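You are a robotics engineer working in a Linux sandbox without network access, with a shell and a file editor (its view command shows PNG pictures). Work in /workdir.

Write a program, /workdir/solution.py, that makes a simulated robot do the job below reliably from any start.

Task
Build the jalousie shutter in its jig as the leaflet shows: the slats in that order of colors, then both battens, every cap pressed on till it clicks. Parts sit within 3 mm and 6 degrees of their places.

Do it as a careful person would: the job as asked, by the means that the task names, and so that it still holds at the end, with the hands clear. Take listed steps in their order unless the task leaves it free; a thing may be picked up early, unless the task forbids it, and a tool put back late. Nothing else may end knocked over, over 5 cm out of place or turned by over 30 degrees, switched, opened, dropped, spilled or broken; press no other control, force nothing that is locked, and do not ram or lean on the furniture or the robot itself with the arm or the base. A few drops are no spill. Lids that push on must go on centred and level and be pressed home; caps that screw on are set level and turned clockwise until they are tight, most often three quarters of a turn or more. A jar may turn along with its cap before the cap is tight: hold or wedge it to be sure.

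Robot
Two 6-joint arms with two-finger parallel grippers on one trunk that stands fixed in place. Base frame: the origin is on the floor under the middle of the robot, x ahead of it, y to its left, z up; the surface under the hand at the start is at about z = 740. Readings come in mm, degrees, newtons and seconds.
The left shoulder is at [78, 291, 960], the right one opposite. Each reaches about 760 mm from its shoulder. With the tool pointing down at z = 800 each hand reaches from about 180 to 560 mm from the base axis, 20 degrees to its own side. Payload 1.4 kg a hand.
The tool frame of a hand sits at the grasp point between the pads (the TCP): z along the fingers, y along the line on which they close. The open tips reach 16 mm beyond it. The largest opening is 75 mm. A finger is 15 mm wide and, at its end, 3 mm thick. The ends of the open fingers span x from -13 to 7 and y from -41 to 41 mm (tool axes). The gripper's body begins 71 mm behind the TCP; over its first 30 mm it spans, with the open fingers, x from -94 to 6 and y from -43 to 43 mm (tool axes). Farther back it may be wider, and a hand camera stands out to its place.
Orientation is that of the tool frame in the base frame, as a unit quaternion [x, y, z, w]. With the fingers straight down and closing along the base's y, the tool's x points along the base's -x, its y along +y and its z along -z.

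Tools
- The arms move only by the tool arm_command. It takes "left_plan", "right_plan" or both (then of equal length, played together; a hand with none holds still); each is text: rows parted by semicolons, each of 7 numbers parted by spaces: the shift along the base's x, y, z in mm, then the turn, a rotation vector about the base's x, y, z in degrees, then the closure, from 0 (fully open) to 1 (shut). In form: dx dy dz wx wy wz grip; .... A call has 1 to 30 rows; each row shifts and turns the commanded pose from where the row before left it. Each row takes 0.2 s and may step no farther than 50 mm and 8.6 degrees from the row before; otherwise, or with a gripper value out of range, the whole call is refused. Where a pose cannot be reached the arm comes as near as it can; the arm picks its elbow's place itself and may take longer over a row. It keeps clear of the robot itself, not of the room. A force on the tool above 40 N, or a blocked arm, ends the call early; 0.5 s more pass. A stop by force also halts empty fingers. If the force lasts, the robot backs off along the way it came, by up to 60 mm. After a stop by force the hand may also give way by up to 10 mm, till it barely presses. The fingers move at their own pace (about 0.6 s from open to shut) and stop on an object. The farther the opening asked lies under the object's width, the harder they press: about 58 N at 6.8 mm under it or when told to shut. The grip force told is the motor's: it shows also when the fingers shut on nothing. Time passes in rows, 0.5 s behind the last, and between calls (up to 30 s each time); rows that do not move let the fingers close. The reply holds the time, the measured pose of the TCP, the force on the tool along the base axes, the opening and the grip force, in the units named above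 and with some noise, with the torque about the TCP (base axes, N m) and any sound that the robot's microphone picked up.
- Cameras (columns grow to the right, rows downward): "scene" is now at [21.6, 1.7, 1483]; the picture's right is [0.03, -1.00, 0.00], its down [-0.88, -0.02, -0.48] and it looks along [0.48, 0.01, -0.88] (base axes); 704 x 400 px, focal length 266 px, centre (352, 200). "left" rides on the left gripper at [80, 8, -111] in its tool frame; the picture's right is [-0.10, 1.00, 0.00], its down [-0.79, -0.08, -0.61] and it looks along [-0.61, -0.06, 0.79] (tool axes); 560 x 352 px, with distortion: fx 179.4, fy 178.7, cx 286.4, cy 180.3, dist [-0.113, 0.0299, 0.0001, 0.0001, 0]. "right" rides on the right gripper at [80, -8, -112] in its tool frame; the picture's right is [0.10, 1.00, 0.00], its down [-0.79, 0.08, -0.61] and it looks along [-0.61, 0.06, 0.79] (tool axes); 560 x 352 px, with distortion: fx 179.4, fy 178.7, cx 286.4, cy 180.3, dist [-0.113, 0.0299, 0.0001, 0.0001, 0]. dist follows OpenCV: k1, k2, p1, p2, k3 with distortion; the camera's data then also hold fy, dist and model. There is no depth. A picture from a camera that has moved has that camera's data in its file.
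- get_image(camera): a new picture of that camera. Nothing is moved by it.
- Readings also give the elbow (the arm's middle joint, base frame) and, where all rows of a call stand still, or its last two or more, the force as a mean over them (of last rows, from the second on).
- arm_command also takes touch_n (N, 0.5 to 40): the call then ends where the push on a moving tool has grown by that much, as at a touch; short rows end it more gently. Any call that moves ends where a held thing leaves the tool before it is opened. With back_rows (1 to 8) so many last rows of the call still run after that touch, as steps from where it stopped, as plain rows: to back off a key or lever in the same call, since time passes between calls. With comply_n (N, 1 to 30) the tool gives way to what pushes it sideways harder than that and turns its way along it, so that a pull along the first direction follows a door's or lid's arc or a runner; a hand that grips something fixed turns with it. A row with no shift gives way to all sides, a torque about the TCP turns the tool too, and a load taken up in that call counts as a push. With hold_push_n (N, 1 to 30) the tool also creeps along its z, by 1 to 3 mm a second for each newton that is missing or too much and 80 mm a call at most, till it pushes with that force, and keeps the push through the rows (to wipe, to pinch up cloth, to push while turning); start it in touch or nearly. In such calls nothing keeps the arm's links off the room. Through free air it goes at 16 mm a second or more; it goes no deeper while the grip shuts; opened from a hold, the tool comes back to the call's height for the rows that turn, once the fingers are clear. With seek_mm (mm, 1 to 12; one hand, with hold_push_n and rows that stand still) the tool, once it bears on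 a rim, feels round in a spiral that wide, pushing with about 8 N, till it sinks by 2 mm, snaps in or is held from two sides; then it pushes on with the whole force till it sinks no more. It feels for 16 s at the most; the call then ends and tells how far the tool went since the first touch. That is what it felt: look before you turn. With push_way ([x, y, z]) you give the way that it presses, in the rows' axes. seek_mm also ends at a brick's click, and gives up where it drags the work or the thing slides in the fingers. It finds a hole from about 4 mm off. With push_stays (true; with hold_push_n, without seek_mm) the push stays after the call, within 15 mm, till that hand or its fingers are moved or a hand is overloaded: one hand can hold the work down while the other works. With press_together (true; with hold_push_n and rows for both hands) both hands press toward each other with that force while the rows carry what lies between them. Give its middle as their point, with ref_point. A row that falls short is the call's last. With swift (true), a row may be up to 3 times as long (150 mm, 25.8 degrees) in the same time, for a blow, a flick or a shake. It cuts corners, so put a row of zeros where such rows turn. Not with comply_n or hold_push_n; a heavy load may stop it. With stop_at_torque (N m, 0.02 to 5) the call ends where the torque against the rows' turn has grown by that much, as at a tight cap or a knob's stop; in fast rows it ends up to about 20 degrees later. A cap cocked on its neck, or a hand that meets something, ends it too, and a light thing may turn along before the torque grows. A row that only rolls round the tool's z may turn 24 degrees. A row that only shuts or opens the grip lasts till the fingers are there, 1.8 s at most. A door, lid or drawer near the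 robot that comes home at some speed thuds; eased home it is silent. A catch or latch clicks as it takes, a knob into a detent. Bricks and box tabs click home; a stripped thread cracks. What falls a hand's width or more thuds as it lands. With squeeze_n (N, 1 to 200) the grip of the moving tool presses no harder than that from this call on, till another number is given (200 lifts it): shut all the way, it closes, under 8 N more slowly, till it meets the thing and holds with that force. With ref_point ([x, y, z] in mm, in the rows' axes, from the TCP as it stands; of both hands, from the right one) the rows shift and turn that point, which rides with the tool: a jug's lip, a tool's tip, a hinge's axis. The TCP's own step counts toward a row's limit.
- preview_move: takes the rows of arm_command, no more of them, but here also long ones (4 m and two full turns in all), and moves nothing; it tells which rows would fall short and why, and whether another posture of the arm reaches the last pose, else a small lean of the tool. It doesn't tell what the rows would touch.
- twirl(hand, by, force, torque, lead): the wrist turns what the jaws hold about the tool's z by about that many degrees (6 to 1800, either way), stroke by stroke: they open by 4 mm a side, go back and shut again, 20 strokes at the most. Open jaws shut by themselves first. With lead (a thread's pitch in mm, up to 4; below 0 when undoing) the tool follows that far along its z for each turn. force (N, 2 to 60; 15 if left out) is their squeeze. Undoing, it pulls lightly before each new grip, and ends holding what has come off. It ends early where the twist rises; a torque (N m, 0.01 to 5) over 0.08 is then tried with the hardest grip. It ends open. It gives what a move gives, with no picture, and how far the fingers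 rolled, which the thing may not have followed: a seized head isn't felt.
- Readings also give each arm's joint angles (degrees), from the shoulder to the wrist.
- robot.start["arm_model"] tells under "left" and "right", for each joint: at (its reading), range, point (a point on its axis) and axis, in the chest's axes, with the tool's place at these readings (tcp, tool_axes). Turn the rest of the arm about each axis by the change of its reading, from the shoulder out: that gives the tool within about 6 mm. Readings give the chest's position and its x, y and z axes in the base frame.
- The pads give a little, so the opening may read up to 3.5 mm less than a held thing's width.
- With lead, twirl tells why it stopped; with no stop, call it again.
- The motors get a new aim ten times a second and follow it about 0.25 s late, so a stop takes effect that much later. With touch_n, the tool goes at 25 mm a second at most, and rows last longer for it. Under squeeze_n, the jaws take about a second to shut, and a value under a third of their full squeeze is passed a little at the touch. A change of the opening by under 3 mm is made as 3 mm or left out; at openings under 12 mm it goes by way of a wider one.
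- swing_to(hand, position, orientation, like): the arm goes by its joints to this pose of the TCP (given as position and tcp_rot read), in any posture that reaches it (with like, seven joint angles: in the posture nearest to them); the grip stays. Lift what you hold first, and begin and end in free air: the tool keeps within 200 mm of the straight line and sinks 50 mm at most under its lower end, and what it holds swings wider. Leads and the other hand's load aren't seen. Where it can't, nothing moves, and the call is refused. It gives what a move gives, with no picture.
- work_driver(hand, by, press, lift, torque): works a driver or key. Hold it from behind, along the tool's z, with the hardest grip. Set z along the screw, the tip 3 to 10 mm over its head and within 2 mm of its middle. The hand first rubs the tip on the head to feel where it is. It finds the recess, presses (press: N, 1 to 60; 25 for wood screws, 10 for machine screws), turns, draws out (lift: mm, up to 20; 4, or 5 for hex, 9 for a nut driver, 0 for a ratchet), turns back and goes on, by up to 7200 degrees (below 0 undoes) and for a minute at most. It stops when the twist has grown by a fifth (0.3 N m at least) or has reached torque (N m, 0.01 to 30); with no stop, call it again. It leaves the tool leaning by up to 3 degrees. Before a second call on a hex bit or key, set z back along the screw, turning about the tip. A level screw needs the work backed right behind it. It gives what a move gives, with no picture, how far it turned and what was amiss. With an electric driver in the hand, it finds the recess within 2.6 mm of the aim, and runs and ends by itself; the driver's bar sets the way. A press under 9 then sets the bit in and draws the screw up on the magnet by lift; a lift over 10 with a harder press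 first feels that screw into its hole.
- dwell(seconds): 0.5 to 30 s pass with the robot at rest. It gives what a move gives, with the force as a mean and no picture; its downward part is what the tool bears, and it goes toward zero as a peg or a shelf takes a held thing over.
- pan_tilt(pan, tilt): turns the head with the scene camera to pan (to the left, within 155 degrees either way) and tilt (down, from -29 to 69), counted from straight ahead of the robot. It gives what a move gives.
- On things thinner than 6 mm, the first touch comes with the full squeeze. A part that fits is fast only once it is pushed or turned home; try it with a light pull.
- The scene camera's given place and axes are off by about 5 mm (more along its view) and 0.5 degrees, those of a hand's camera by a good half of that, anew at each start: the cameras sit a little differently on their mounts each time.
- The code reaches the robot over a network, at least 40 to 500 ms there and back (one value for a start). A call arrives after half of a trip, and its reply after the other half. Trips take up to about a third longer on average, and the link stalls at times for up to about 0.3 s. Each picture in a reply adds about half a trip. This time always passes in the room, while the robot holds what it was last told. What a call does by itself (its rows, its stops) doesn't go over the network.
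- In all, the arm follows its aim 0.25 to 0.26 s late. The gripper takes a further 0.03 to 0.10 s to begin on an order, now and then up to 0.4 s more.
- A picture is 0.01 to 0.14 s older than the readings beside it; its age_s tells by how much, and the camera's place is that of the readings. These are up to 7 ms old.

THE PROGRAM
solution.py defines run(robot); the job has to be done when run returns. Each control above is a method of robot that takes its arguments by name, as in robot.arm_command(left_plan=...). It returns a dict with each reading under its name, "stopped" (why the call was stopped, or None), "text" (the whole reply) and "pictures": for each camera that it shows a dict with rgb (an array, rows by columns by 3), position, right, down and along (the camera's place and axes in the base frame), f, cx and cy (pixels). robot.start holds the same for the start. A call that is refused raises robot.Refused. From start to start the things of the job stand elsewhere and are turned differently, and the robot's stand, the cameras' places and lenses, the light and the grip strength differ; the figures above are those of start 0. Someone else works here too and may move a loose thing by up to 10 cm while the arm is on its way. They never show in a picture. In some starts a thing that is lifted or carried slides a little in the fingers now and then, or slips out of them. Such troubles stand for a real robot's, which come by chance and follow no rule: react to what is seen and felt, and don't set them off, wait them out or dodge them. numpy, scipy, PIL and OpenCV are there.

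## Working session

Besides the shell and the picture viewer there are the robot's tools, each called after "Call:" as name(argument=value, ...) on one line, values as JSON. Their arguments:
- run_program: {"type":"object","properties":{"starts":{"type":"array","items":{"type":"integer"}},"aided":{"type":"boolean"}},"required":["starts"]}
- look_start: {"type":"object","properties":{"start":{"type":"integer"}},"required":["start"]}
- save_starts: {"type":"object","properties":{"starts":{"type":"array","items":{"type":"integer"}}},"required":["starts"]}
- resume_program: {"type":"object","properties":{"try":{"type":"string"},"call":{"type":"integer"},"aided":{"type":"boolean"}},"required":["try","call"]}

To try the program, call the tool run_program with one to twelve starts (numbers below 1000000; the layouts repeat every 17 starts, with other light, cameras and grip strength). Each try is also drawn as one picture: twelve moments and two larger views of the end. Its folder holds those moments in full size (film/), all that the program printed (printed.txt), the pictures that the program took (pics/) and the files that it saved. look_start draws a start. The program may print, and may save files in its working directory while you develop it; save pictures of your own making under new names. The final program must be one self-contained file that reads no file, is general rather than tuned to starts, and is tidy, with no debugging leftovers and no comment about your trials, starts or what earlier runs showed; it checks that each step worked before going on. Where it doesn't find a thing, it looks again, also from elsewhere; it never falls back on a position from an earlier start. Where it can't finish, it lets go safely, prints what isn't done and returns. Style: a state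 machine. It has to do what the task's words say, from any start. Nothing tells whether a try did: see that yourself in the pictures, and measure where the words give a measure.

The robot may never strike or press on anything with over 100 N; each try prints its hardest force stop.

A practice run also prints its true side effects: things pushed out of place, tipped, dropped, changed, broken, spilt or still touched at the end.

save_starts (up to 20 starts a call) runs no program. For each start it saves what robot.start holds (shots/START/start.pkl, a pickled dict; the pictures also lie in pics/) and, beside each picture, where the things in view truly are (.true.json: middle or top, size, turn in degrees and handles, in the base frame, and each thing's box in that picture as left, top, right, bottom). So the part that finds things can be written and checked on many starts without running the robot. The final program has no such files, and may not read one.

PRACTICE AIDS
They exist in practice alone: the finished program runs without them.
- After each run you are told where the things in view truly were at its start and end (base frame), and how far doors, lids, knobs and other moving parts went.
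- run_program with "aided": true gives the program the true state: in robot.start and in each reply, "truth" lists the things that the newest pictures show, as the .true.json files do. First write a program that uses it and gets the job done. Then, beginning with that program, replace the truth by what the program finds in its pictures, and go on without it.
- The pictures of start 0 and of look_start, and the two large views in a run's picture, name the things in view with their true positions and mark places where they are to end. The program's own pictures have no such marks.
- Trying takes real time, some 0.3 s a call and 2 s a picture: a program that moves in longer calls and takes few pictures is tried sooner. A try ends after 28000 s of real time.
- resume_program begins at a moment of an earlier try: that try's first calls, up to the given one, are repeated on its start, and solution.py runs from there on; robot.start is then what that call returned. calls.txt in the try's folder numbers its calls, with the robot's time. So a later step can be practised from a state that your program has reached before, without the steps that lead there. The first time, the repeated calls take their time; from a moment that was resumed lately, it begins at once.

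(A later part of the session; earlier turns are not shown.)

Call:
run_program(starts=[2,5,7,9], aided=true)

```text
start 2: the program ran to its end; ended at 122 s after 47 calls; force stops 0; side effects: none; picture: runs/015_start2/film.png
truly, at the start (base frame, mm): blue slat middle [484.0, 327.0, 771.0], turned -101.0 degrees; yellow slat middle [513.0, 484.0, 771.0], turned -101.0 degrees; red slat middle [491.0, 366.0, 771.0], turned -101.0 degrees; yellow slat middle [477.0, 288.0, 771.0], turned -101.0 degrees; blue slat middle [506.0, 445.0, 771.0], turned -101.0 degrees; red slat middle [499.0, 405.0, 771.0], turned -101.0 degrees; green batten middle [540.0, -298.0, 744.0], turned 171.0 degrees; green batten middle [673.0, -221.0, 744.0], turned -180.0 degrees; brass dome cap middle [412.0, -204.0, 747.0], turned 105.0 degrees; brass dome cap middle [616.0, -389.0, 747.0], turned -56.0 degrees; brass dome cap middle [353.0, -80.0, 747.0], turned -165.0 degrees; brass dome cap middle [433.0, -139.0, 747.0], turned -177.0 degrees; shutter frame middle [545.0, 80.0, 773.0], turned -90.0 degrees; slat holder middle [495.0, 386.0, 751.0], turned -101.0 degrees
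truly, at the end (base frame, mm): blue slat middle [484.0, 327.0, 771.0], turned -101.0 degrees; yellow slat middle [513.0, 484.0, 771.0], turned -101.0 degrees; red slat middle [491.0, 366.0, 771.0], turned -101.0 degrees; yellow slat middle [477.0, 288.0, 771.0], turned -101.0 degrees; blue slat middle [506.0, 445.0, 771.0], turned -101.0 degrees; red slat middle [499.0, 405.0, 771.0], turned -101.0 degrees; green batten middle [540.0, -298.0, 744.0], turned 171.0 degrees; green batten middle [673.0, -221.0, 744.0], turned -180.0 degrees; brass dome cap middle [412.0, -204.0, 747.0], turned 105.0 degrees; brass dome cap middle [353.0, -80.0, 747.0], turned -165.0 degrees; leaflet middle [810.0, 116.0, 873.0], turned -79.0 degrees; shutter frame middle [545.0, 80.0, 773.0], turned -90.0 degrees; slat holder middle [495.0, 386.0, 751.0], turned -101.0 degrees
the leaflet shows, from the right: red, blue, yellow, red, yellow, blue
survey: the right arm finds no free way
survey: the right arm finds no free way
survey: the right arm finds no free way
survey: the right arm finds no free way
survey: the right arm finds no free way
survey: the right arm finds no free way
survey: the right arm finds no free way
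survey: the right arm finds no free way
survey: the right arm finds no free way
survey: the right arm finds no free way
survey: the right arm finds no free way
survey: the right arm finds no free way
survey: the right arm finds no free way
survey: the right arm finds no free way
survey: the right arm finds no free way
survey: the right arm finds no free way
not done: slat 1, slat 2, slat 3, slat 4, slat 5, slat 6, the far batten, the near batten, cap 1, cap 2, cap 3, cap 4
real 100 s, robot 122 s, calls 47

start 5: the program ran to its end; ended at 1146 s after 446 calls; force stops 0; side effects: none; picture: runs/015_start5/film.png
truly, at the start (base frame, mm): blue slat middle [508.0, 323.0, 771.0], turned -77.0 degrees; yellow slat middle [471.0, 479.0, 771.0], turned -77.0 degrees; red slat middle [499.0, 362.0, 771.0], turned -77.0 degrees; yellow slat middle [517.0, 284.0, 771.0], turned -77.0 degrees; blue slat middle [481.0, 440.0, 771.0], turned -77.0 degrees; red slat middle [490.0, 401.0, 771.0], turned -77.0 degrees; green batten middle [548.0, -175.0, 744.0], turned 171.0 degrees; green batten middle [697.0, -286.0, 744.0], turned -175.0 degrees; brass dome cap middle [591.0, -397.0, 747.0], turned -122.0 degrees; brass dome cap middle [627.0, -456.0, 747.0], turned 86.0 degrees; brass dome cap middle [544.0, -408.0, 747.0], turned 21.0 degrees; brass dome cap middle [669.0, -384.0, 747.0], turned 29.0 degrees; slat holder middle [494.0, 381.0, 751.0], turned -77.0 degrees; shutter frame middle [595.0, 30.0, 773.0], turned -90.0 degrees
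truly, at the end (base frame, mm): 
the leaflet shows, from the right: red, blue, yellow, red, yellow, blue
align: the part is not seen in the hand
align: the part is not seen in the hand
align: the part is not seen in the hand
align: the part is not seen in the hand
align: the part is not seen in the hand
present: the part is not seen in the hand
insert: the far batten has not gone in at both ends
insert: the far batten has not gone in at both ends
align: the part is not seen in the hand
recover: stopped in row 1 (left hand): the held thing left the tool; the commanded pose is now the measured one
inspect: the far batten is not in its place
choose: no grip brings a part to the near batten
choose: no grip brings a part to the near batten
choose: no grip brings a part to the near batten
choose: no grip brings a part to the near batten
choose: no grip brings a part to the near batten
choose: no grip brings a part to the near batten
choose: no grip brings a part to the near batten
choose: no grip brings a part to the near batten
choose: no grip brings a part to the near batten
choose: no grip brings a part to the near batten
choose: no grip brings a part to the near batten
choose: no grip brings a part to the near batten
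choose: no grip brings a part to the near batten
choose: no grip brings a part to the near batten
choose: no grip brings a part to the near batten
choose: no grip brings a part to the near batten
not done: the near batten, cap 1, cap 2, cap 3, cap 4
real 1117 s, robot 1122 s, calls 446

start 7: the program ran to its end; ended at 1165 s after 530 calls; force stops 0; side effects: none; picture: runs/015_start7/film.png
truly, at the start (base frame, mm): blue slat middle [391.0, 206.0, 771.0], turned -127.0 degrees; yellow slat middle [488.0, 333.0, 771.0], turned -127.0 degrees; red slat middle [416.0, 237.0, 771.0], turned -127.0 degrees; yellow slat middle [367.0, 174.0, 771.0], turned -127.0 degrees; blue slat middle [464.0, 301.0, 771.0], turned -127.0 degrees; red slat middle [440.0, 269.0, 771.0], turned -127.0 degrees; green batten middle [587.0, -317.0, 744.0], turned -5.0 degrees; green batten middle [441.0, -448.0, 744.0], turned -9.0 degrees; brass dome cap middle [460.0, -564.0, 747.0], turned 65.0 degrees; brass dome cap middle [671.0, -414.0, 747.0], turned -39.0 degrees; slat holder middle [428.0, 253.0, 751.0], turned -127.0 degrees; shutter frame middle [595.0, -70.0, 773.0], turned -90.0 degrees
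truly, at the end (base frame, mm): blue slat middle [596.0, -123.0, 765.0], turned -90.0 degrees; yellow slat middle [596.0, -87.0, 765.0], turned 90.0 degrees; red slat middle [595.0, -159.0, 765.0], turned -90.0 degrees; yellow slat middle [596.0, -15.0, 765.0], turned -90.0 degrees; blue slat middle [596.0, 21.0, 765.0], turned -90.0 degrees; red slat middle [595.0, -51.0, 765.0], turned 90.0 degrees; green batten middle [678.0, -69.0, 792.0], turned 90.0 degrees; green batten middle [514.0, -70.0, 792.0], turned 90.0 degrees; brass dome cap middle [678.0, -180.0, 803.0], turned 151.0 degrees; brass dome cap middle [792.0, -322.0, 747.0], turned 16.0 degrees; brass dome cap middle [678.0, 40.0, 803.0], turned 64.0 degrees; brass dome cap middle [513.0, -180.0, 803.0], turned 134.0 degrees; slat holder middle [422.0, 256.0, 751.0], turned -125.0 degrees
the leaflet shows, from the right: red, blue, yellow, red, yellow, blue
insert: the far batten does not go in
press: cap 2 does not go over its pin
align: the right arm cannot reach its pose
choose: no grip brings a part to cap 4
choose: no grip brings a part to cap 4
choose: no grip brings a part to cap 4
choose: no grip brings a part to cap 4
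choose: no grip brings a part to cap 4
choose: no grip brings a part to cap 4
choose: no grip brings a part to cap 4
choose: no grip brings a part to cap 4
choose: no grip brings a part to cap 4
choose: no grip brings a part to cap 4
choose: no grip brings a part to cap 4
choose: no grip brings a part to cap 4
choose: no grip brings a part to cap 4
choose: no grip brings a part to cap 4
choose: no grip brings a part to cap 4
choose: no grip brings a part to cap 4
not done: cap 4
real 1146 s, robot 1145 s, calls 530

start 9: the program ran to its end; ended at 166 s after 64 calls; force stops 0; side effects: jal slat2 is still touched; picture: runs/015_start9/film.png
truly, at the start (base frame, mm): blue slat middle [461.0, 226.0, 771.0], turned -109.0 degrees; yellow slat middle [513.0, 377.0, 771.0], turned -109.0 degrees; red slat middle [474.0, 264.0, 771.0], turned -109.0 degrees; yellow slat middle [448.0, 188.0, 771.0], turned -109.0 degrees; blue slat middle [500.0, 339.0, 771.0], turned -109.0 degrees; red slat middle [487.0, 301.0, 771.0], turned -109.0 degrees; green batten middle [454.0, -53.0, 744.0], turned -92.0 degrees; green batten middle [697.0, -294.0, 744.0], turned 6.0 degrees; brass dome cap middle [573.0, -478.0, 747.0], turned -127.0 degrees; brass dome cap middle [492.0, -270.0, 747.0], turned -147.0 degrees; brass dome cap middle [756.0, -379.0, 747.0], turned 20.0 degrees; slat holder middle [481.0, 283.0, 751.0], turned -109.0 degrees
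truly, at the end (base frame, mm): blue slat middle [461.0, 226.0, 771.0], turned -109.0 degrees; yellow slat middle [513.0, 377.0, 771.0], turned -109.0 degrees; red slat middle [425.0, -29.0, 1092.0], turned -166.0 degrees; yellow slat middle [448.0, 188.0, 771.0], turned -109.0 degrees; blue slat middle [500.0, 339.0, 771.0], turned -109.0 degrees; red slat middle [487.0, 301.0, 771.0], turned -109.0 degrees; green batten middle [454.0, -53.0, 744.0], turned -92.0 degrees; green batten middle [697.0, -294.0, 744.0], turned 6.0 degrees; brass dome cap middle [573.0, -478.0, 747.0], turned -127.0 degrees; brass dome cap middle [492.0, -270.0, 747.0], turned -147.0 degrees; brass dome cap middle [756.0, -379.0, 747.0], turned 20.0 degrees; shutter frame middle [645.0, -20.0, 773.0], turned -90.0 degrees; slat holder middle [481.0, 283.0, 751.0], turned -109.0 degrees
the leaflet shows, from the right: red, blue, yellow, red, yellow, blue
hand_over: the left arm finds no free way
present: the left arm finds no free way
present: the left arm finds no free way
present: the left arm finds no free way
present: the left arm finds no free way
present: the left arm finds no free way
present: the left arm finds no free way
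present: the left arm finds no free way
present: the left arm finds no free way
present: the left arm finds no free way
present: the left arm finds no free way
present: the left arm finds no free way
present: the left arm finds no free way
present: the left arm finds no free way
present: the left arm finds no free way
present: the left arm finds no free way
not done: slat 1, slat 2, slat 3, slat 4, slat 5, slat 6, the far batten, the near batten, cap 1, cap 2, cap 3, cap 4
real 145 s, robot 166 s, calls 64
```

```bash
cd /workdir && ls && wc -l src/*.py && ls runs | tail -20 && cat lg.sh build.py
```

```text
build.py
dev.txt
kin0.py
lg.sh
mont.py
ovz.py
pics
runs
shots
solution.py
src
start0
tmp
zoom.py
   280 src/a_geo.py
   235 src/b_see.py
    67 src/base0.py
   381 src/c_kin.py
   155 src/d_survey.py
   448 src/e_plan.py
   579 src/f_job.py
   153 src/z_dev.py
  2298 total
007_start5
007_start6
007_start7
007_start8
007_start9
008_start12
008_start13
008_start14
008_start15
008_start16
009_start0
010_start0
011_start0
012_start0
013_start0
014_start0
015_start2
015_start5
015_start7
015_start9
#!/bin/bash
# lg.sh RUN [from-call] [to-call]
grep -v "call arm_command.*w [0-9.]*  *$" runs/$1/dev.txt | grep -v "  picture" | awk -v a=${2:-0} -v b=${3:-99999} '{n=substr($1,2)+0; if(substr($1,1,1)!="["||(n>=a&&n<=b))print}' | sed 's/  */ /g; s/\[ /[/g' | cut -c1-200
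import sys,glob
args=dict(a.split('=',1) for a in sys.argv[1:] if '=' in a)
src=''.join(open(f).read() for f in sorted(glob.glob('/workdir/src/[a-h]_*.py')))
if 'final' not in sys.argv:
    src+='\nRESUME, STOP, PATCH = %r, %r, %r\n'%(args.get('resume') and '/workdir/runs/'+args['resume'],args.get('stop'),args.get('patch'))+open('/workdir/src/z_dev.py').read()
    if 'extra' in args: src+=open(args['extra']).read()
compile(src,'solution.py','exec')
open('/workdir/solution.py','w').write(src); print(len(src.split('\n')),'lines')
```

```bash
cd /workdir && cat src/a_geo.py src/b_see.py
```

```text
"""Builds the jalousie shutter in its jig: six slats, two battens, four caps.

The shutter frame is the reference for everything. Cameras and parts are located by fitting
the edges of solid models to the pictures, and each arm is calibrated against the frame as
it works. Lengths are in mm, angles in degrees, and poses are 4 x 4 matrices in the base frame.
"""
import contextlib
import copy
import itertools
import re

import cv2
import numpy as np
from scipy.sparse.csgraph import dijkstra
from scipy.spatial import ConvexHull
from scipy.spatial.transform import Rotation

X, Y, Z = 0, 1, 2
TABLE = 740.0


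# ---------------------------------------------------------------- poses

def shift(x=0.0, y=0.0, z=0.0):
    offset = np.stack(np.broadcast_arrays(x, y, z), -1)
    pose = np.tile(np.eye(4), offset.shape[:-1] + (1, 1))
    pose[..., :3, 3] = offset
    return pose


def turn(axis, degrees):
    angle = np.radians(degrees)
    i, j = (axis + 1) % 3, (axis + 2) % 3
    pose = np.tile(np.eye(4), np.shape(angle) + (1, 1))
    pose[..., i, i] = pose[..., j, j] = np.cos(angle)
    pose[..., j, i], pose[..., i, j] = np.sin(angle), -np.sin(angle)
    return pose


def inverse(pose):
    return np.linalg.inv(pose)


def carry(pose, points):
    return points @ np.swapaxes(pose[..., :3, :3], -1, -2) + pose[..., None, :3, 3]


def difference(start, end):
    """The shift and the rotation vector, along the base axes, from one pose to another."""
    rotation = Rotation.from_matrix(end[..., :3, :3] @ np.swapaxes(start[..., :3, :3], -1, -2))
    return np.concatenate([end[..., :3, 3] - start[..., :3, 3], rotation.as_rotvec(degrees=True)], -1)


def moved(pose, step):
    """A pose after a shift and a turn, both along the base axes."""
    step = np.asarray(step, float)
    result = pose.copy()
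    result[..., :3, :3] = Rotation.from_rotvec(step[..., 3:], degrees=True).as_matrix() @ pose[..., :3, :3]
    result[..., :3, 3] += step[..., :3]
    return result


def gap(start, end):
    """The distance and the angle between two poses."""
    step = difference(start, end)
    return norm(step[..., :3]), norm(step[..., 3:])


def norm(vectors):
    return np.linalg.norm(vectors, axis=-1)


def unit(vectors):
    return vectors / (norm(vectors)[..., None] + 1e-9)


def grid(*axes):
    return np.array(list(itertools.product(*axes)), float)


DOWN = turn(Y, 180.0)


# ---------------------------------------------------------------- solids

class Solid:
    """A convex body, given by its corners."""

    def __init__(self, corners):
        hull = ConvexHull(corners)
        self.corners = hull.points[hull.vertices]
        self.middle = (self.corners.min(0) + self.corners.max(0)) / 2
        self.extent = self.corners.max(0) - self.middle
        self.triangles = hull.points[hull.simplices]
        self.planes, face = np.unique(hull.equations.round(5) + 0.0, axis=0, return_inverse=True)
        edges = [(np.delete(hull.simplices[a], k), face[a], face[b])
                 for a, beside in enumerate(hull.neighbors) for k, b in enumerate(beside) if face[a] < face[b]]
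        self.edges = hull.points[np.array([edge[0] for edge in edges])]
        self.sides = np.array([edge[1:] for edge in edges])

    def distance(self, points):
        """A lower bound of the distance from each point; negative inside."""
        heights = self.planes[:, :3] @ np.reshape(points, (-1, 3)).T + self.planes[:, 3:]
        return heights.max(0).reshape(np.shape(points)[:-1])

    def hides(self, points, eye, grown):
        """Tells for each point whether the grown solid lies between it and the eye."""
        height = points @ self.planes[:, :3].T + self.planes[:, 3] - grown
        rise = (eye - points) @ self.planes[:, :3].T + 1e-9
        crossing = -height / rise
        enters = np.where(rise < 0, crossing, 3.0 / norm(eye - points)[:, None]).max(1)
        return enters < np.where(rise > 0, crossing, 1.0).min(1)

    def outline(self, eye, spacing):
        """Rows of point, tangent and inward direction along the silhouette."""
        facing = self.planes[:, :3] @ eye + self.planes[:, 3] > 0
        rims = self.edges[facing[self.sides[:, 0]] != facing[self.sides[:, 1]]]
        return np.array([(point, unit(b - a), self.corners.mean(0) - point)
                         for a, b in rims for point in along(a, b, spacing)]).reshape(-1, 3, 3)

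    def skin(self, spacing):
        """Points spread over the surface."""
        points = [self.corners]
        for triangle in self.triangles:
            count = int(norm(triangle - np.roll(triangle, 1, 0)).max() / spacing * 2) + 1
            shares = np.array([(i, j, count - i - j) for i in range(count + 1) for j in range(count + 1 - i)])
            points.append(shares @ triangle / count)
        points = np.vstack(points)
        first = np.unique((points / spacing).round(), axis=0, return_index=True)[1]
        return points[np.union1d(first, np.arange(len(self.corners)))]


def along(a, b, spacing):
    count = max(1, int(norm(b - a) / spacing + 0.5))
    return a + (b - a) * (np.arange(count)[:, None] + 0.5) / count


def box(xs, ys, zs):
    return Solid(grid(xs, ys, zs))


def lathe(profile, x=0.0, y=0.0, facets=16):
    angles = np.linspace(0, 2 * np.pi, facets, endpoint=False)
    return Solid([(x + r * np.cos(a), y + r * np.sin(a), z) for r, z in profile for a in angles])


class Thing:
    """A rigid thing in the room. One with a colour can be located by its edges."""
    spacing = 6.0

    def __init__(self, solids, pose, colour=None):
        self.solids, self.pose, self.colour = solids, pose, colour

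    def edges(self, eye):
        return np.concatenate([solid.outline(eye, self.spacing) for solid in self.solids])

    def place(self):
        return self.pose[:3, 3]


def distance(points, things, far=60.0):
    """About how far each point is from the nearest thing, up to `far`."""
    flat = np.reshape(points, (-1, 3))
    columns, result = np.ascontiguousarray(flat.T, np.float32), np.full(len(flat), far)
    low, high = columns.min(1, initial=np.inf), columns.max(1, initial=-np.inf)
    for thing in things:
        for solid in thing.solids:
            middle, reach = carry(thing.pose, solid.middle[None])[0], np.abs(thing.pose[:3, :3]) @ solid.extent + far
            if (middle - reach < high).all() and (middle + reach > low).all():
                near = np.flatnonzero((np.abs(columns - middle[:, None].astype(np.float32)) < reach[:, None]).all(0))
                result[near] = np.minimum(result[near], solid.distance(carry(inverse(thing.pose), flat[near])))
    return result.reshape(np.shape(points)[:-1])


# ---------------------------------------------------------------- the kit

FRAME_HALF, FRAME_INSIDE, FRAME_TOP = (98.0, 152.0), (66.7, 122.0), 47.0
GROOVES, GROOVE_SLANT, GROOVE_WIDTH = -105.0 + 36.0 * np.arange(6), 35.0, 7.8
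PINS, PIN_RADIUS, PIN_TOP = grid((82.5, -82.5), (-110.0, 110.0)), 2.8, 64.0
SLAT_HALF = np.array([75.0, 3.5, 23.0])
BATTEN_HALF = np.array([152.0, 15.5, 4.5])
CAP_RADIUS, CAP_HEIGHT = 8.0, 14.0
SLAT_STANDS, HOLDER_PITCH = 31.0, 40.0
SLAT_COLOURS = ('red', 'yellow', 'blue')


class Frame(Thing):
    """The shutter frame, with its origin on the table, x across its rails and y toward its knob."""

    def __init__(self, pose):
        (xo, yo), (xi, yi), top = FRAME_HALF, FRAME_INSIDE, FRAME_TOP
        solids = [box((s * xi, s * xo), (-yo, yo), (0, top)) for s in (1, -1)]
        solids += [box((-xo, xo), (s * yi, s * yo), (0, top)) for s in (1, -1)]
        solids.append(lathe([(10, top), (10, 65)], y=137.0, facets=8))
        super().__init__(solids, pose, 'white')
        up, slope = (0, 0, 1), np.tan(np.radians(GROOVE_SLANT))
        half = GROOVE_WIDTH / 2 / np.cos(np.radians(GROOVE_SLANT))
        lines = [((-xo, -148, top), (-xo, 148, top), (1, 0, 0), up), ((-xo, -115, 0), (-xo, 115, 0), up, (-1, 0, 0))]
        for s in (1, -1):
            lines += [((-94, s * yo, top), (94, s * yo, top), (0, -s, 0), up),
                      ((-63, s * yi, top), (63, s * yi, top), (0, s, 0), up),
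                      ((-60, s * yi, 0), (60, s * yi, 0), up, (0, -s, 0)),
                      ((s * xi, -115, 0), (s * xi, 115, 0), up, (-s, 0, 0)),
                      ((s * xi, 90, top), (s * xi, 118, top), (s, 0, 0), up)]
            lines += [((s * xi, y + 11, top), (s * xi, y + 24, top), (s, 0, 0), up) for y in GROOVES[:-1]]
            lines += [((s * xi, y + w * half + slope * (top - 8), 8), (s * xi, y + w * half + slope * 10, top - 10),
                       (0, w, 0), (-s, 0, 0)) for y in GROOVES for w in (1, -1)]
        self.marks = np.array([(point, unit(b - a), bright, face) for a, b, bright, face in np.array(lines, float)
                               for point in along(a, b, 6.0 if a[Z] + b[Z] else 18.0)])

    def edges(self, eye):
        facing = (unit(eye - self.marks[:, 0]) * self.marks[:, 3]).sum(1) > 0.12
        return self.marks[facing, :3]


class Jig(Thing):
    def __init__(self, pose):
        corners = [box((x * 72, x * 122), (y * 126, y * 176), (0, 12)) for x, y in grid((1, -1), (1, -1))]
        super().__init__(corners, pose)


class Pins(Thing):
    spacing = 2.5

    def __init__(self, pose):
        profile = [(PIN_RADIUS, FRAME_TOP), (PIN_RADIUS, PIN_TOP - 0.6), (PIN_RADIUS - 0.6, PIN_TOP)]
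        super().__init__([lathe(profile, x, y, 10) for x, y in PINS], pose, 'brass')


class Slat(Thing):
    """Its x runs along its length, y through its thickness and z across its width."""
    SOLID = box(*zip(-SLAT_HALF, SLAT_HALF))

    def __init__(self, pose, colour):
        super().__init__([self.SOLID], pose, colour)

    def stands(self):
        return abs(self.pose[Z, Z]) > 0.9


class Holder(Thing):
    """The piece of the holder that a slat stands in."""
    SOLIDS = [box((-45, 45), (-HOLDER_PITCH / 2, HOLDER_PITCH / 2), (-SLAT_STANDS, 22 - SLAT_STANDS))]

    def __init__(self, slat_pose):
        super().__init__(self.SOLIDS, slat_pose)


class Batten(Thing):
    """Its x runs along its length, y across its width and z along its holes."""
    SOLID = box(*zip(-BATTEN_HALF, BATTEN_HALF))

    def __init__(self, pose):
        super().__init__([self.SOLID], pose, 'green')


class Cap(Thing):
    """Its z runs from its mouth to its dome."""
    SOLID = lathe([(CAP_RADIUS, -7), (CAP_RADIUS, 3.6), (6.6, 5.2), (3.5, 6.5), (0.5, 7)])
    spacing = 2.0

    def __init__(self, pose):
        super().__init__([self.SOLID], pose, 'brass')

    def stands(self):
        return self.pose[Z, Z] > 0.9

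    def edges(self, eye):
        """From nearby the dome's outline is lost in its glints."""
        rows = super().edges(eye)
        return rows[(rows[:, 0, Z] < 3.5) | (norm(eye) > 400)]


class Leaflet(Thing):
    """It stands on its lower edge; its y runs to the left and its z up the sheet."""
    LEAN, RAISED = 30.0, 13.0
    SOLIDS = [box((0, 4), (-210, 210), (0, 297))]

    def __init__(self, pose):
        super().__init__(self.SOLIDS, pose, 'white')


# ---------------------------------------------------------------- pictures

# Hue, its tolerance, and the saturation from which a colour counts in full.
HUES = {'red': (3, 12, 0.5), 'yellow': (48, 10, 0.55), 'blue': (218, 22, 0.35), 'green': (143, 20, 0.24),
        'brass': (42, 22, 0.45)}


def sample(image, pixels):
    where = pixels.reshape(len(pixels), -1, 2).astype(np.float32)
    values = cv2.remap(image, where[..., 0], where[..., 1], cv2.INTER_LINEAR, borderMode=cv2.BORDER_REPLICATE)
    return values.reshape(pixels.shape[:-1] + image.shape[2:])


def white_balanced(rgb):
    pixels = rgb[::4, ::4].reshape(-1, 3) + 1
    greys = pixels[(pixels.min(1) > 0.75 * pixels.max(1)) & (pixels.min(1) > 50)]
    return rgb / np.median(greys / greys.mean(1, keepdims=True), 0) if len(greys) > 200 else rgb


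class Lens:
    def __init__(self, picture):
        self.focal = np.array([picture['f'], picture.get('fy', picture['f'])], float)
        self.centre = np.array([picture['cx'], picture['cy']], float)
        self.distortion = np.array(picture.get('dist', np.zeros(5)), float)
        self.size = np.array(picture['rgb'].shape[1::-1])

    def pixels(self, points):
        """Where points, given in the camera's axes, appear."""
        flat = points[..., :2] / np.maximum(points[..., 2:], 1.0)
        square = np.minimum((flat ** 2).sum(-1, keepdims=True), 25.0)
        k1, k2, p1, p2, k3 = self.distortion
        skew = 2 * flat[..., :1] * flat[..., 1:] * (p1, p2) + (square + 2 * flat ** 2) * (p2, p1)
        return (flat * (1 + square * (k1 + square * (k2 + square * k3))) + skew) * self.focal + self.centre

    def rays(self, pixels):
        flat = (np.asarray(pixels, float).reshape(-1, 1, 2) - self.centre) / self.focal
        flat = cv2.undistortPointsIter(flat, np.eye(3), self.distortion, None, None, (cv2.TERM_CRITERIA_COUNT, 30, 0))
        return unit(np.c_[flat[:, 0], np.ones(len(flat))])

    def covers(self, points, border=4):
        pixels = self.pixels(points)
        return (points[..., Z] > 15) & (pixels > border).all(-1) & (pixels < self.size - 1 - border).all(-1)


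def camera_pose(picture):
    pose = shift(*picture['position'])
    axes = np.array([picture['right'], picture['down'], picture['along']], float).T
    pose[:3, :3] = Rotation.from_matrix(axes).as_matrix()
    return pose


def hidden(points, eye, things, grown):
    result = np.zeros(len(points), bool)
    for thing in things:
        back = inverse(thing.pose)
        local, local_eye = carry(back, points), carry(back, eye[None])[0]
        for solid in thing.solids:
            result |= solid.hides(local, local_eye, grown)
    return result


class View:
    """A camera at a pose, the robot's parts that may be in its way, and its picture once it is taken."""

    def __init__(self, lens, pose, robot_parts, rgb=None):
        self.lens, self.pose, self.robot_parts, self.shades = lens, pose, robot_parts, {}
        if rgb is not None:
            self.rgb = white_balanced(np.asarray(rgb, np.float32))
            self.hue, saturation, value = cv2.split(cv2.cvtColor(self.rgb, cv2.COLOR_RGB2HSV))
            self.saturation = saturation * value / (value + 8)

    def shade(self, colour):
        """An image that rises by about one from the surroundings into a thing of this colour."""
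        if colour not in self.shades:
            if colour in ('white', 'black'):
                self.shades[colour] = self.rgb.min(2) / 20 if colour == 'white' else self.rgb.max(2) / -30
            else:
                hue, tolerance, full = HUES[colour]
                off = np.abs((self.hue - hue + 180) % 360 - 180)
                self.shades[colour] = (np.clip((tolerance - off) / 5 + 1, 0, 1)
                                       * np.clip(self.saturation / full * 1.6 - 0.6, 0, 1.3))
        return self.shades[colour]

    def project(self, points):
        return self.lens.pixels(carry(inverse(self.pose), points))

    def on_level(self, pixels, height):
        """Where the rays through these pixels meet a level plane."""
        rays, eye = self.lens.rays(pixels) @ self.pose[:3, :3].T, self.pose[:3, 3]
        return eye + rays * (height - eye[Z]) / np.minimum(rays[:, Z:], -1e-3)

    def shows(self, points, others):
        eye = self.pose[:3, 3]
        return (self.lens.covers(carry(inverse(self.pose), points))
                & ~hidden(points, eye, others, 0.5) & ~hidden(points, eye, self.robot_parts, 1.5))


class Edges:
    """The edge points of a thing that a view should show."""

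    def __init__(self, view, thing, things):
        self.view, self.thing = view, thing
        rows = thing.edges(carry(inverse(thing.pose), view.pose[None, :3, 3])[0])
        points, eye = carry(thing.pose, rows[:, 0]), view.pose[:3, 3]
        rows = rows[view.shows(points, [other for other in things if other is not thing])
                    & ~hidden(points, eye, [thing], -0.2)]
        self.points = carry(thing.pose, rows[:, 0])
        self.pixels = view.project(self.points)
        slopes = np.stack([(view.project(self.points + 0.01 * axis) - self.pixels) * 100 for axis in np.eye(3)], 2)
        tangent, inward = (np.einsum('nij,nj->ni', slopes, rows[:, k] @ thing.pose[:3, :3].T) for k in (1, 2))
        self.tangents = unit(tangent)
        self.normals = self.tangents[:, ::-1] * (-1, 1)
        self.normals *= np.sign((self.normals * inward).sum(1))[:, None]
        self.gradients = np.einsum('ni,nij->nj', self.normals, slopes)
        self.offsets = self.trust = np.zeros(len(rows))

    def slopes(self, mover):
        """How the points move along their normals, in pixels, as the thing or the camera moves."""
        lever = np.cross(self.points - mover.pose[:3, 3], self.gradients) * np.radians(1)
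        return np.c_[self.gradients, lever] * (-1 if mover is self.view else 1)

    def search(self, reach):
        """Finds the picture's edge near each point, along its normal."""
        if not len(self.points):
            return self
        steps = np.arange(-np.ceil(reach) - 3, np.ceil(reach) + 3.1, 0.5)
        pixels = (self.pixels[:, None, None] + self.normals[:, None, None] * steps[:, None, None]
                  + self.tangents[:, None, None] * np.array([-0.8, 0, 0.8])[:, None])
        colours = sample(self.view.rgb, pixels).mean(2)
        shade = sample(self.view.shade(self.thing.colour), pixels).mean(2)
        change = colours[:, 2:] - colours[:, :-2]
        change = norm(change[:, :-2] + 2 * change[:, 1:-1] + change[:, 2:]) / 7
        before, peak, after, steps = change[:, :-2], change[:, 1:-1], change[:, 2:], steps[3:-3]
        trust = np.clip(shade[:, 5:-1] - shade[:, :-6], 0, 1) * np.clip(peak / 8 - 0.25, 0, 1)
        trust *= (peak >= before) & (peak > after)
        best = np.arange(len(trust)), (trust * np.sqrt(peak) * np.exp(-0.5 * (steps / reach) ** 2)).argmax(1)
        bend = np.minimum(before[best] - 2 * peak[best] + after[best], -1e-6)
        self.offsets = steps[best[1]] + np.clip(0.25 * (before[best] - after[best]) / bend, -0.5, 0.5)
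        self.trust = trust[best]
        return self


def spread(mover, sizes, about=None):
    """The covariance of a pose that may be off by these shifts and turns, along the axes of `about`."""
    about = shift(*mover.pose[:3, 3]) if about is None else about
    axes, slopes = about[:3, :3], np.zeros((6, 6))
    slopes[:3, :3] = slopes[3:, 3:] = axes
    slopes[:3, 3:] = np.cross(axes.T, mover.pose[:3, 3] - about[:3, 3]).T * np.radians(1)
    return slopes @ np.diag(np.square(sizes)) @ slopes.T


def blur(mover, pairs, things, covariance):
    """By how many pixels the edges may be off."""
    slopes = np.vstack([Edges(view, thing, things).slopes(mover) for view, thing in pairs])
    return np.sqrt(np.percentile(((slopes @ covariance) * slopes).sum(1), 80)) if len(slopes) else 0.0


class Fit:
    """Moves a thing or a camera until the pictured edges agree with the model's.

    `pairs` lists the views and things to compare, and `covariance` tells how far the pose may be off.
    """
    NOISE = 0.7

    def __init__(self, mover, pairs, things, covariance):
        start, prior = mover.pose, inverse(covariance)
        reach = np.clip(blur(mover, pairs, things, covariance) * 1.5, 2, 8)
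        for radius in [*np.geomspace(reach, 1.5, 2 + int(np.log(reach) * 2.5)), 1.5]:
            self.edges = [Edges(view, thing, things).search(radius) for view, thing in pairs]
            slopes = np.vstack([edges.slopes(mover) for edges in self.edges])
            offsets = np.concatenate([edges.offsets for edges in self.edges])
            trust = np.concatenate([edges.trust for edges in self.edges])
            step, pull = np.zeros(6), prior @ difference(mover.pose, start)
            for _ in range(5):
                weights = trust / (1 + ((offsets - slopes @ step) / (radius / 2.2)) ** 2) ** 2 / self.NOISE ** 2
                self.information = slopes.T @ (slopes * weights[:, None])
                step = np.linalg.solve(self.information + prior, slopes.T @ (weights * offsets) + pull)
            mover.pose = moved(mover.pose, step)
        misses = offsets - slopes @ step
        self.pose, self.pull = mover.pose, slopes.T @ (weights * misses)
        self.count = int(((np.abs(misses) < 0.8) & (trust > 0.25)).sum())
        self.share = self.count / max(len(misses), 1)
        self.covariance = inverse(self.information + prior)


def best_fit(mover, pairs, things, covariance, enough, tries):
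    """Fits from the given pose and, until `enough` of the edges agree, from other likely ones."""
    start, best, chance = mover.pose, None, np.random.default_rng(0)
    for attempt in range(tries):
        mover.pose = moved(start, chance.multivariate_normal(np.zeros(6), covariance) * (attempt > 0))
        fit = Fit(mover, pairs, things, covariance)
        if best is None or fit.count * fit.share > best.count * best.share:
            best = fit
        if best.share >= enough:
            break
    mover.pose = best.pose
    return best


def turn_to_frame(view, frame, things, swing):
    """Turns a camera, by up to `swing` about each axis, to where the frame's edges lie best."""
    edges = Edges(view, frame, things)
    if not len(edges.points):
        return
    light = cv2.GaussianBlur(view.rgb.min(2), (0, 0), 1.5)
    rise = np.dstack([cv2.Sobel(light, cv2.CV_32F, 1, 0), cv2.Sobel(light, cv2.CV_32F, 0, 1)]) / 8
    coarse, fine = np.arange(-swing, swing + 0.1, 1.5), np.arange(-swing, swing + 0.1, 0.6)
    turns = grid(fine, fine, coarse) @ view.pose[:3, :3].T
    flow = np.stack([edges.pixels - view.project(carry(moved(view.pose, np.r_[0, 0, 0, axis]) @ inverse(view.pose),
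                                                       edges.points)) for axis in np.eye(3)])
    scores = []
    for part in np.array_split(turns, 8):
        found = sample(rise, edges.pixels + np.tensordot(part, flow, 1))
        scores.append(np.tanh(((found * edges.normals).sum(2) - np.abs((found * edges.tangents).sum(2))) / 4).sum(1))
    view.pose = moved(view.pose, np.r_[0, 0, 0, turns[np.concatenate(scores).argmax()]])


def sweep(view, thing, things, reach, step, yaws=(0.0,), width=1.2):
    """Slides and turns a thing on the table to where its outline stands out most; tells how much it does."""
    steps = np.arange(-reach, reach + 0.1, step)
    offsets, shade = grid(steps, steps, (0,)), view.shade(thing.colour)
    start, best = thing.pose, (0.0, thing.pose)
    for yaw in yaws:
        thing.pose = moved(start, (0, 0, 0, 0, 0, yaw))
        edges = Edges(view, thing, things)
        few = slice(None, None, len(edges.points) // 70 + 1)
        if len(edges.points) > 5:
            pixels, across = view.project(edges.points[few] + offsets[:, None]), edges.normals[few] * width
            scores = np.clip(sample(shade, pixels + across) - sample(shade, pixels - across), -0.5, 1).mean(1)
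            if scores.max() > best[0]:
                best = scores.max(), shift(*offsets[scores.argmax()]) @ thing.pose
    thing.pose = best[1]
    return best[0]
```

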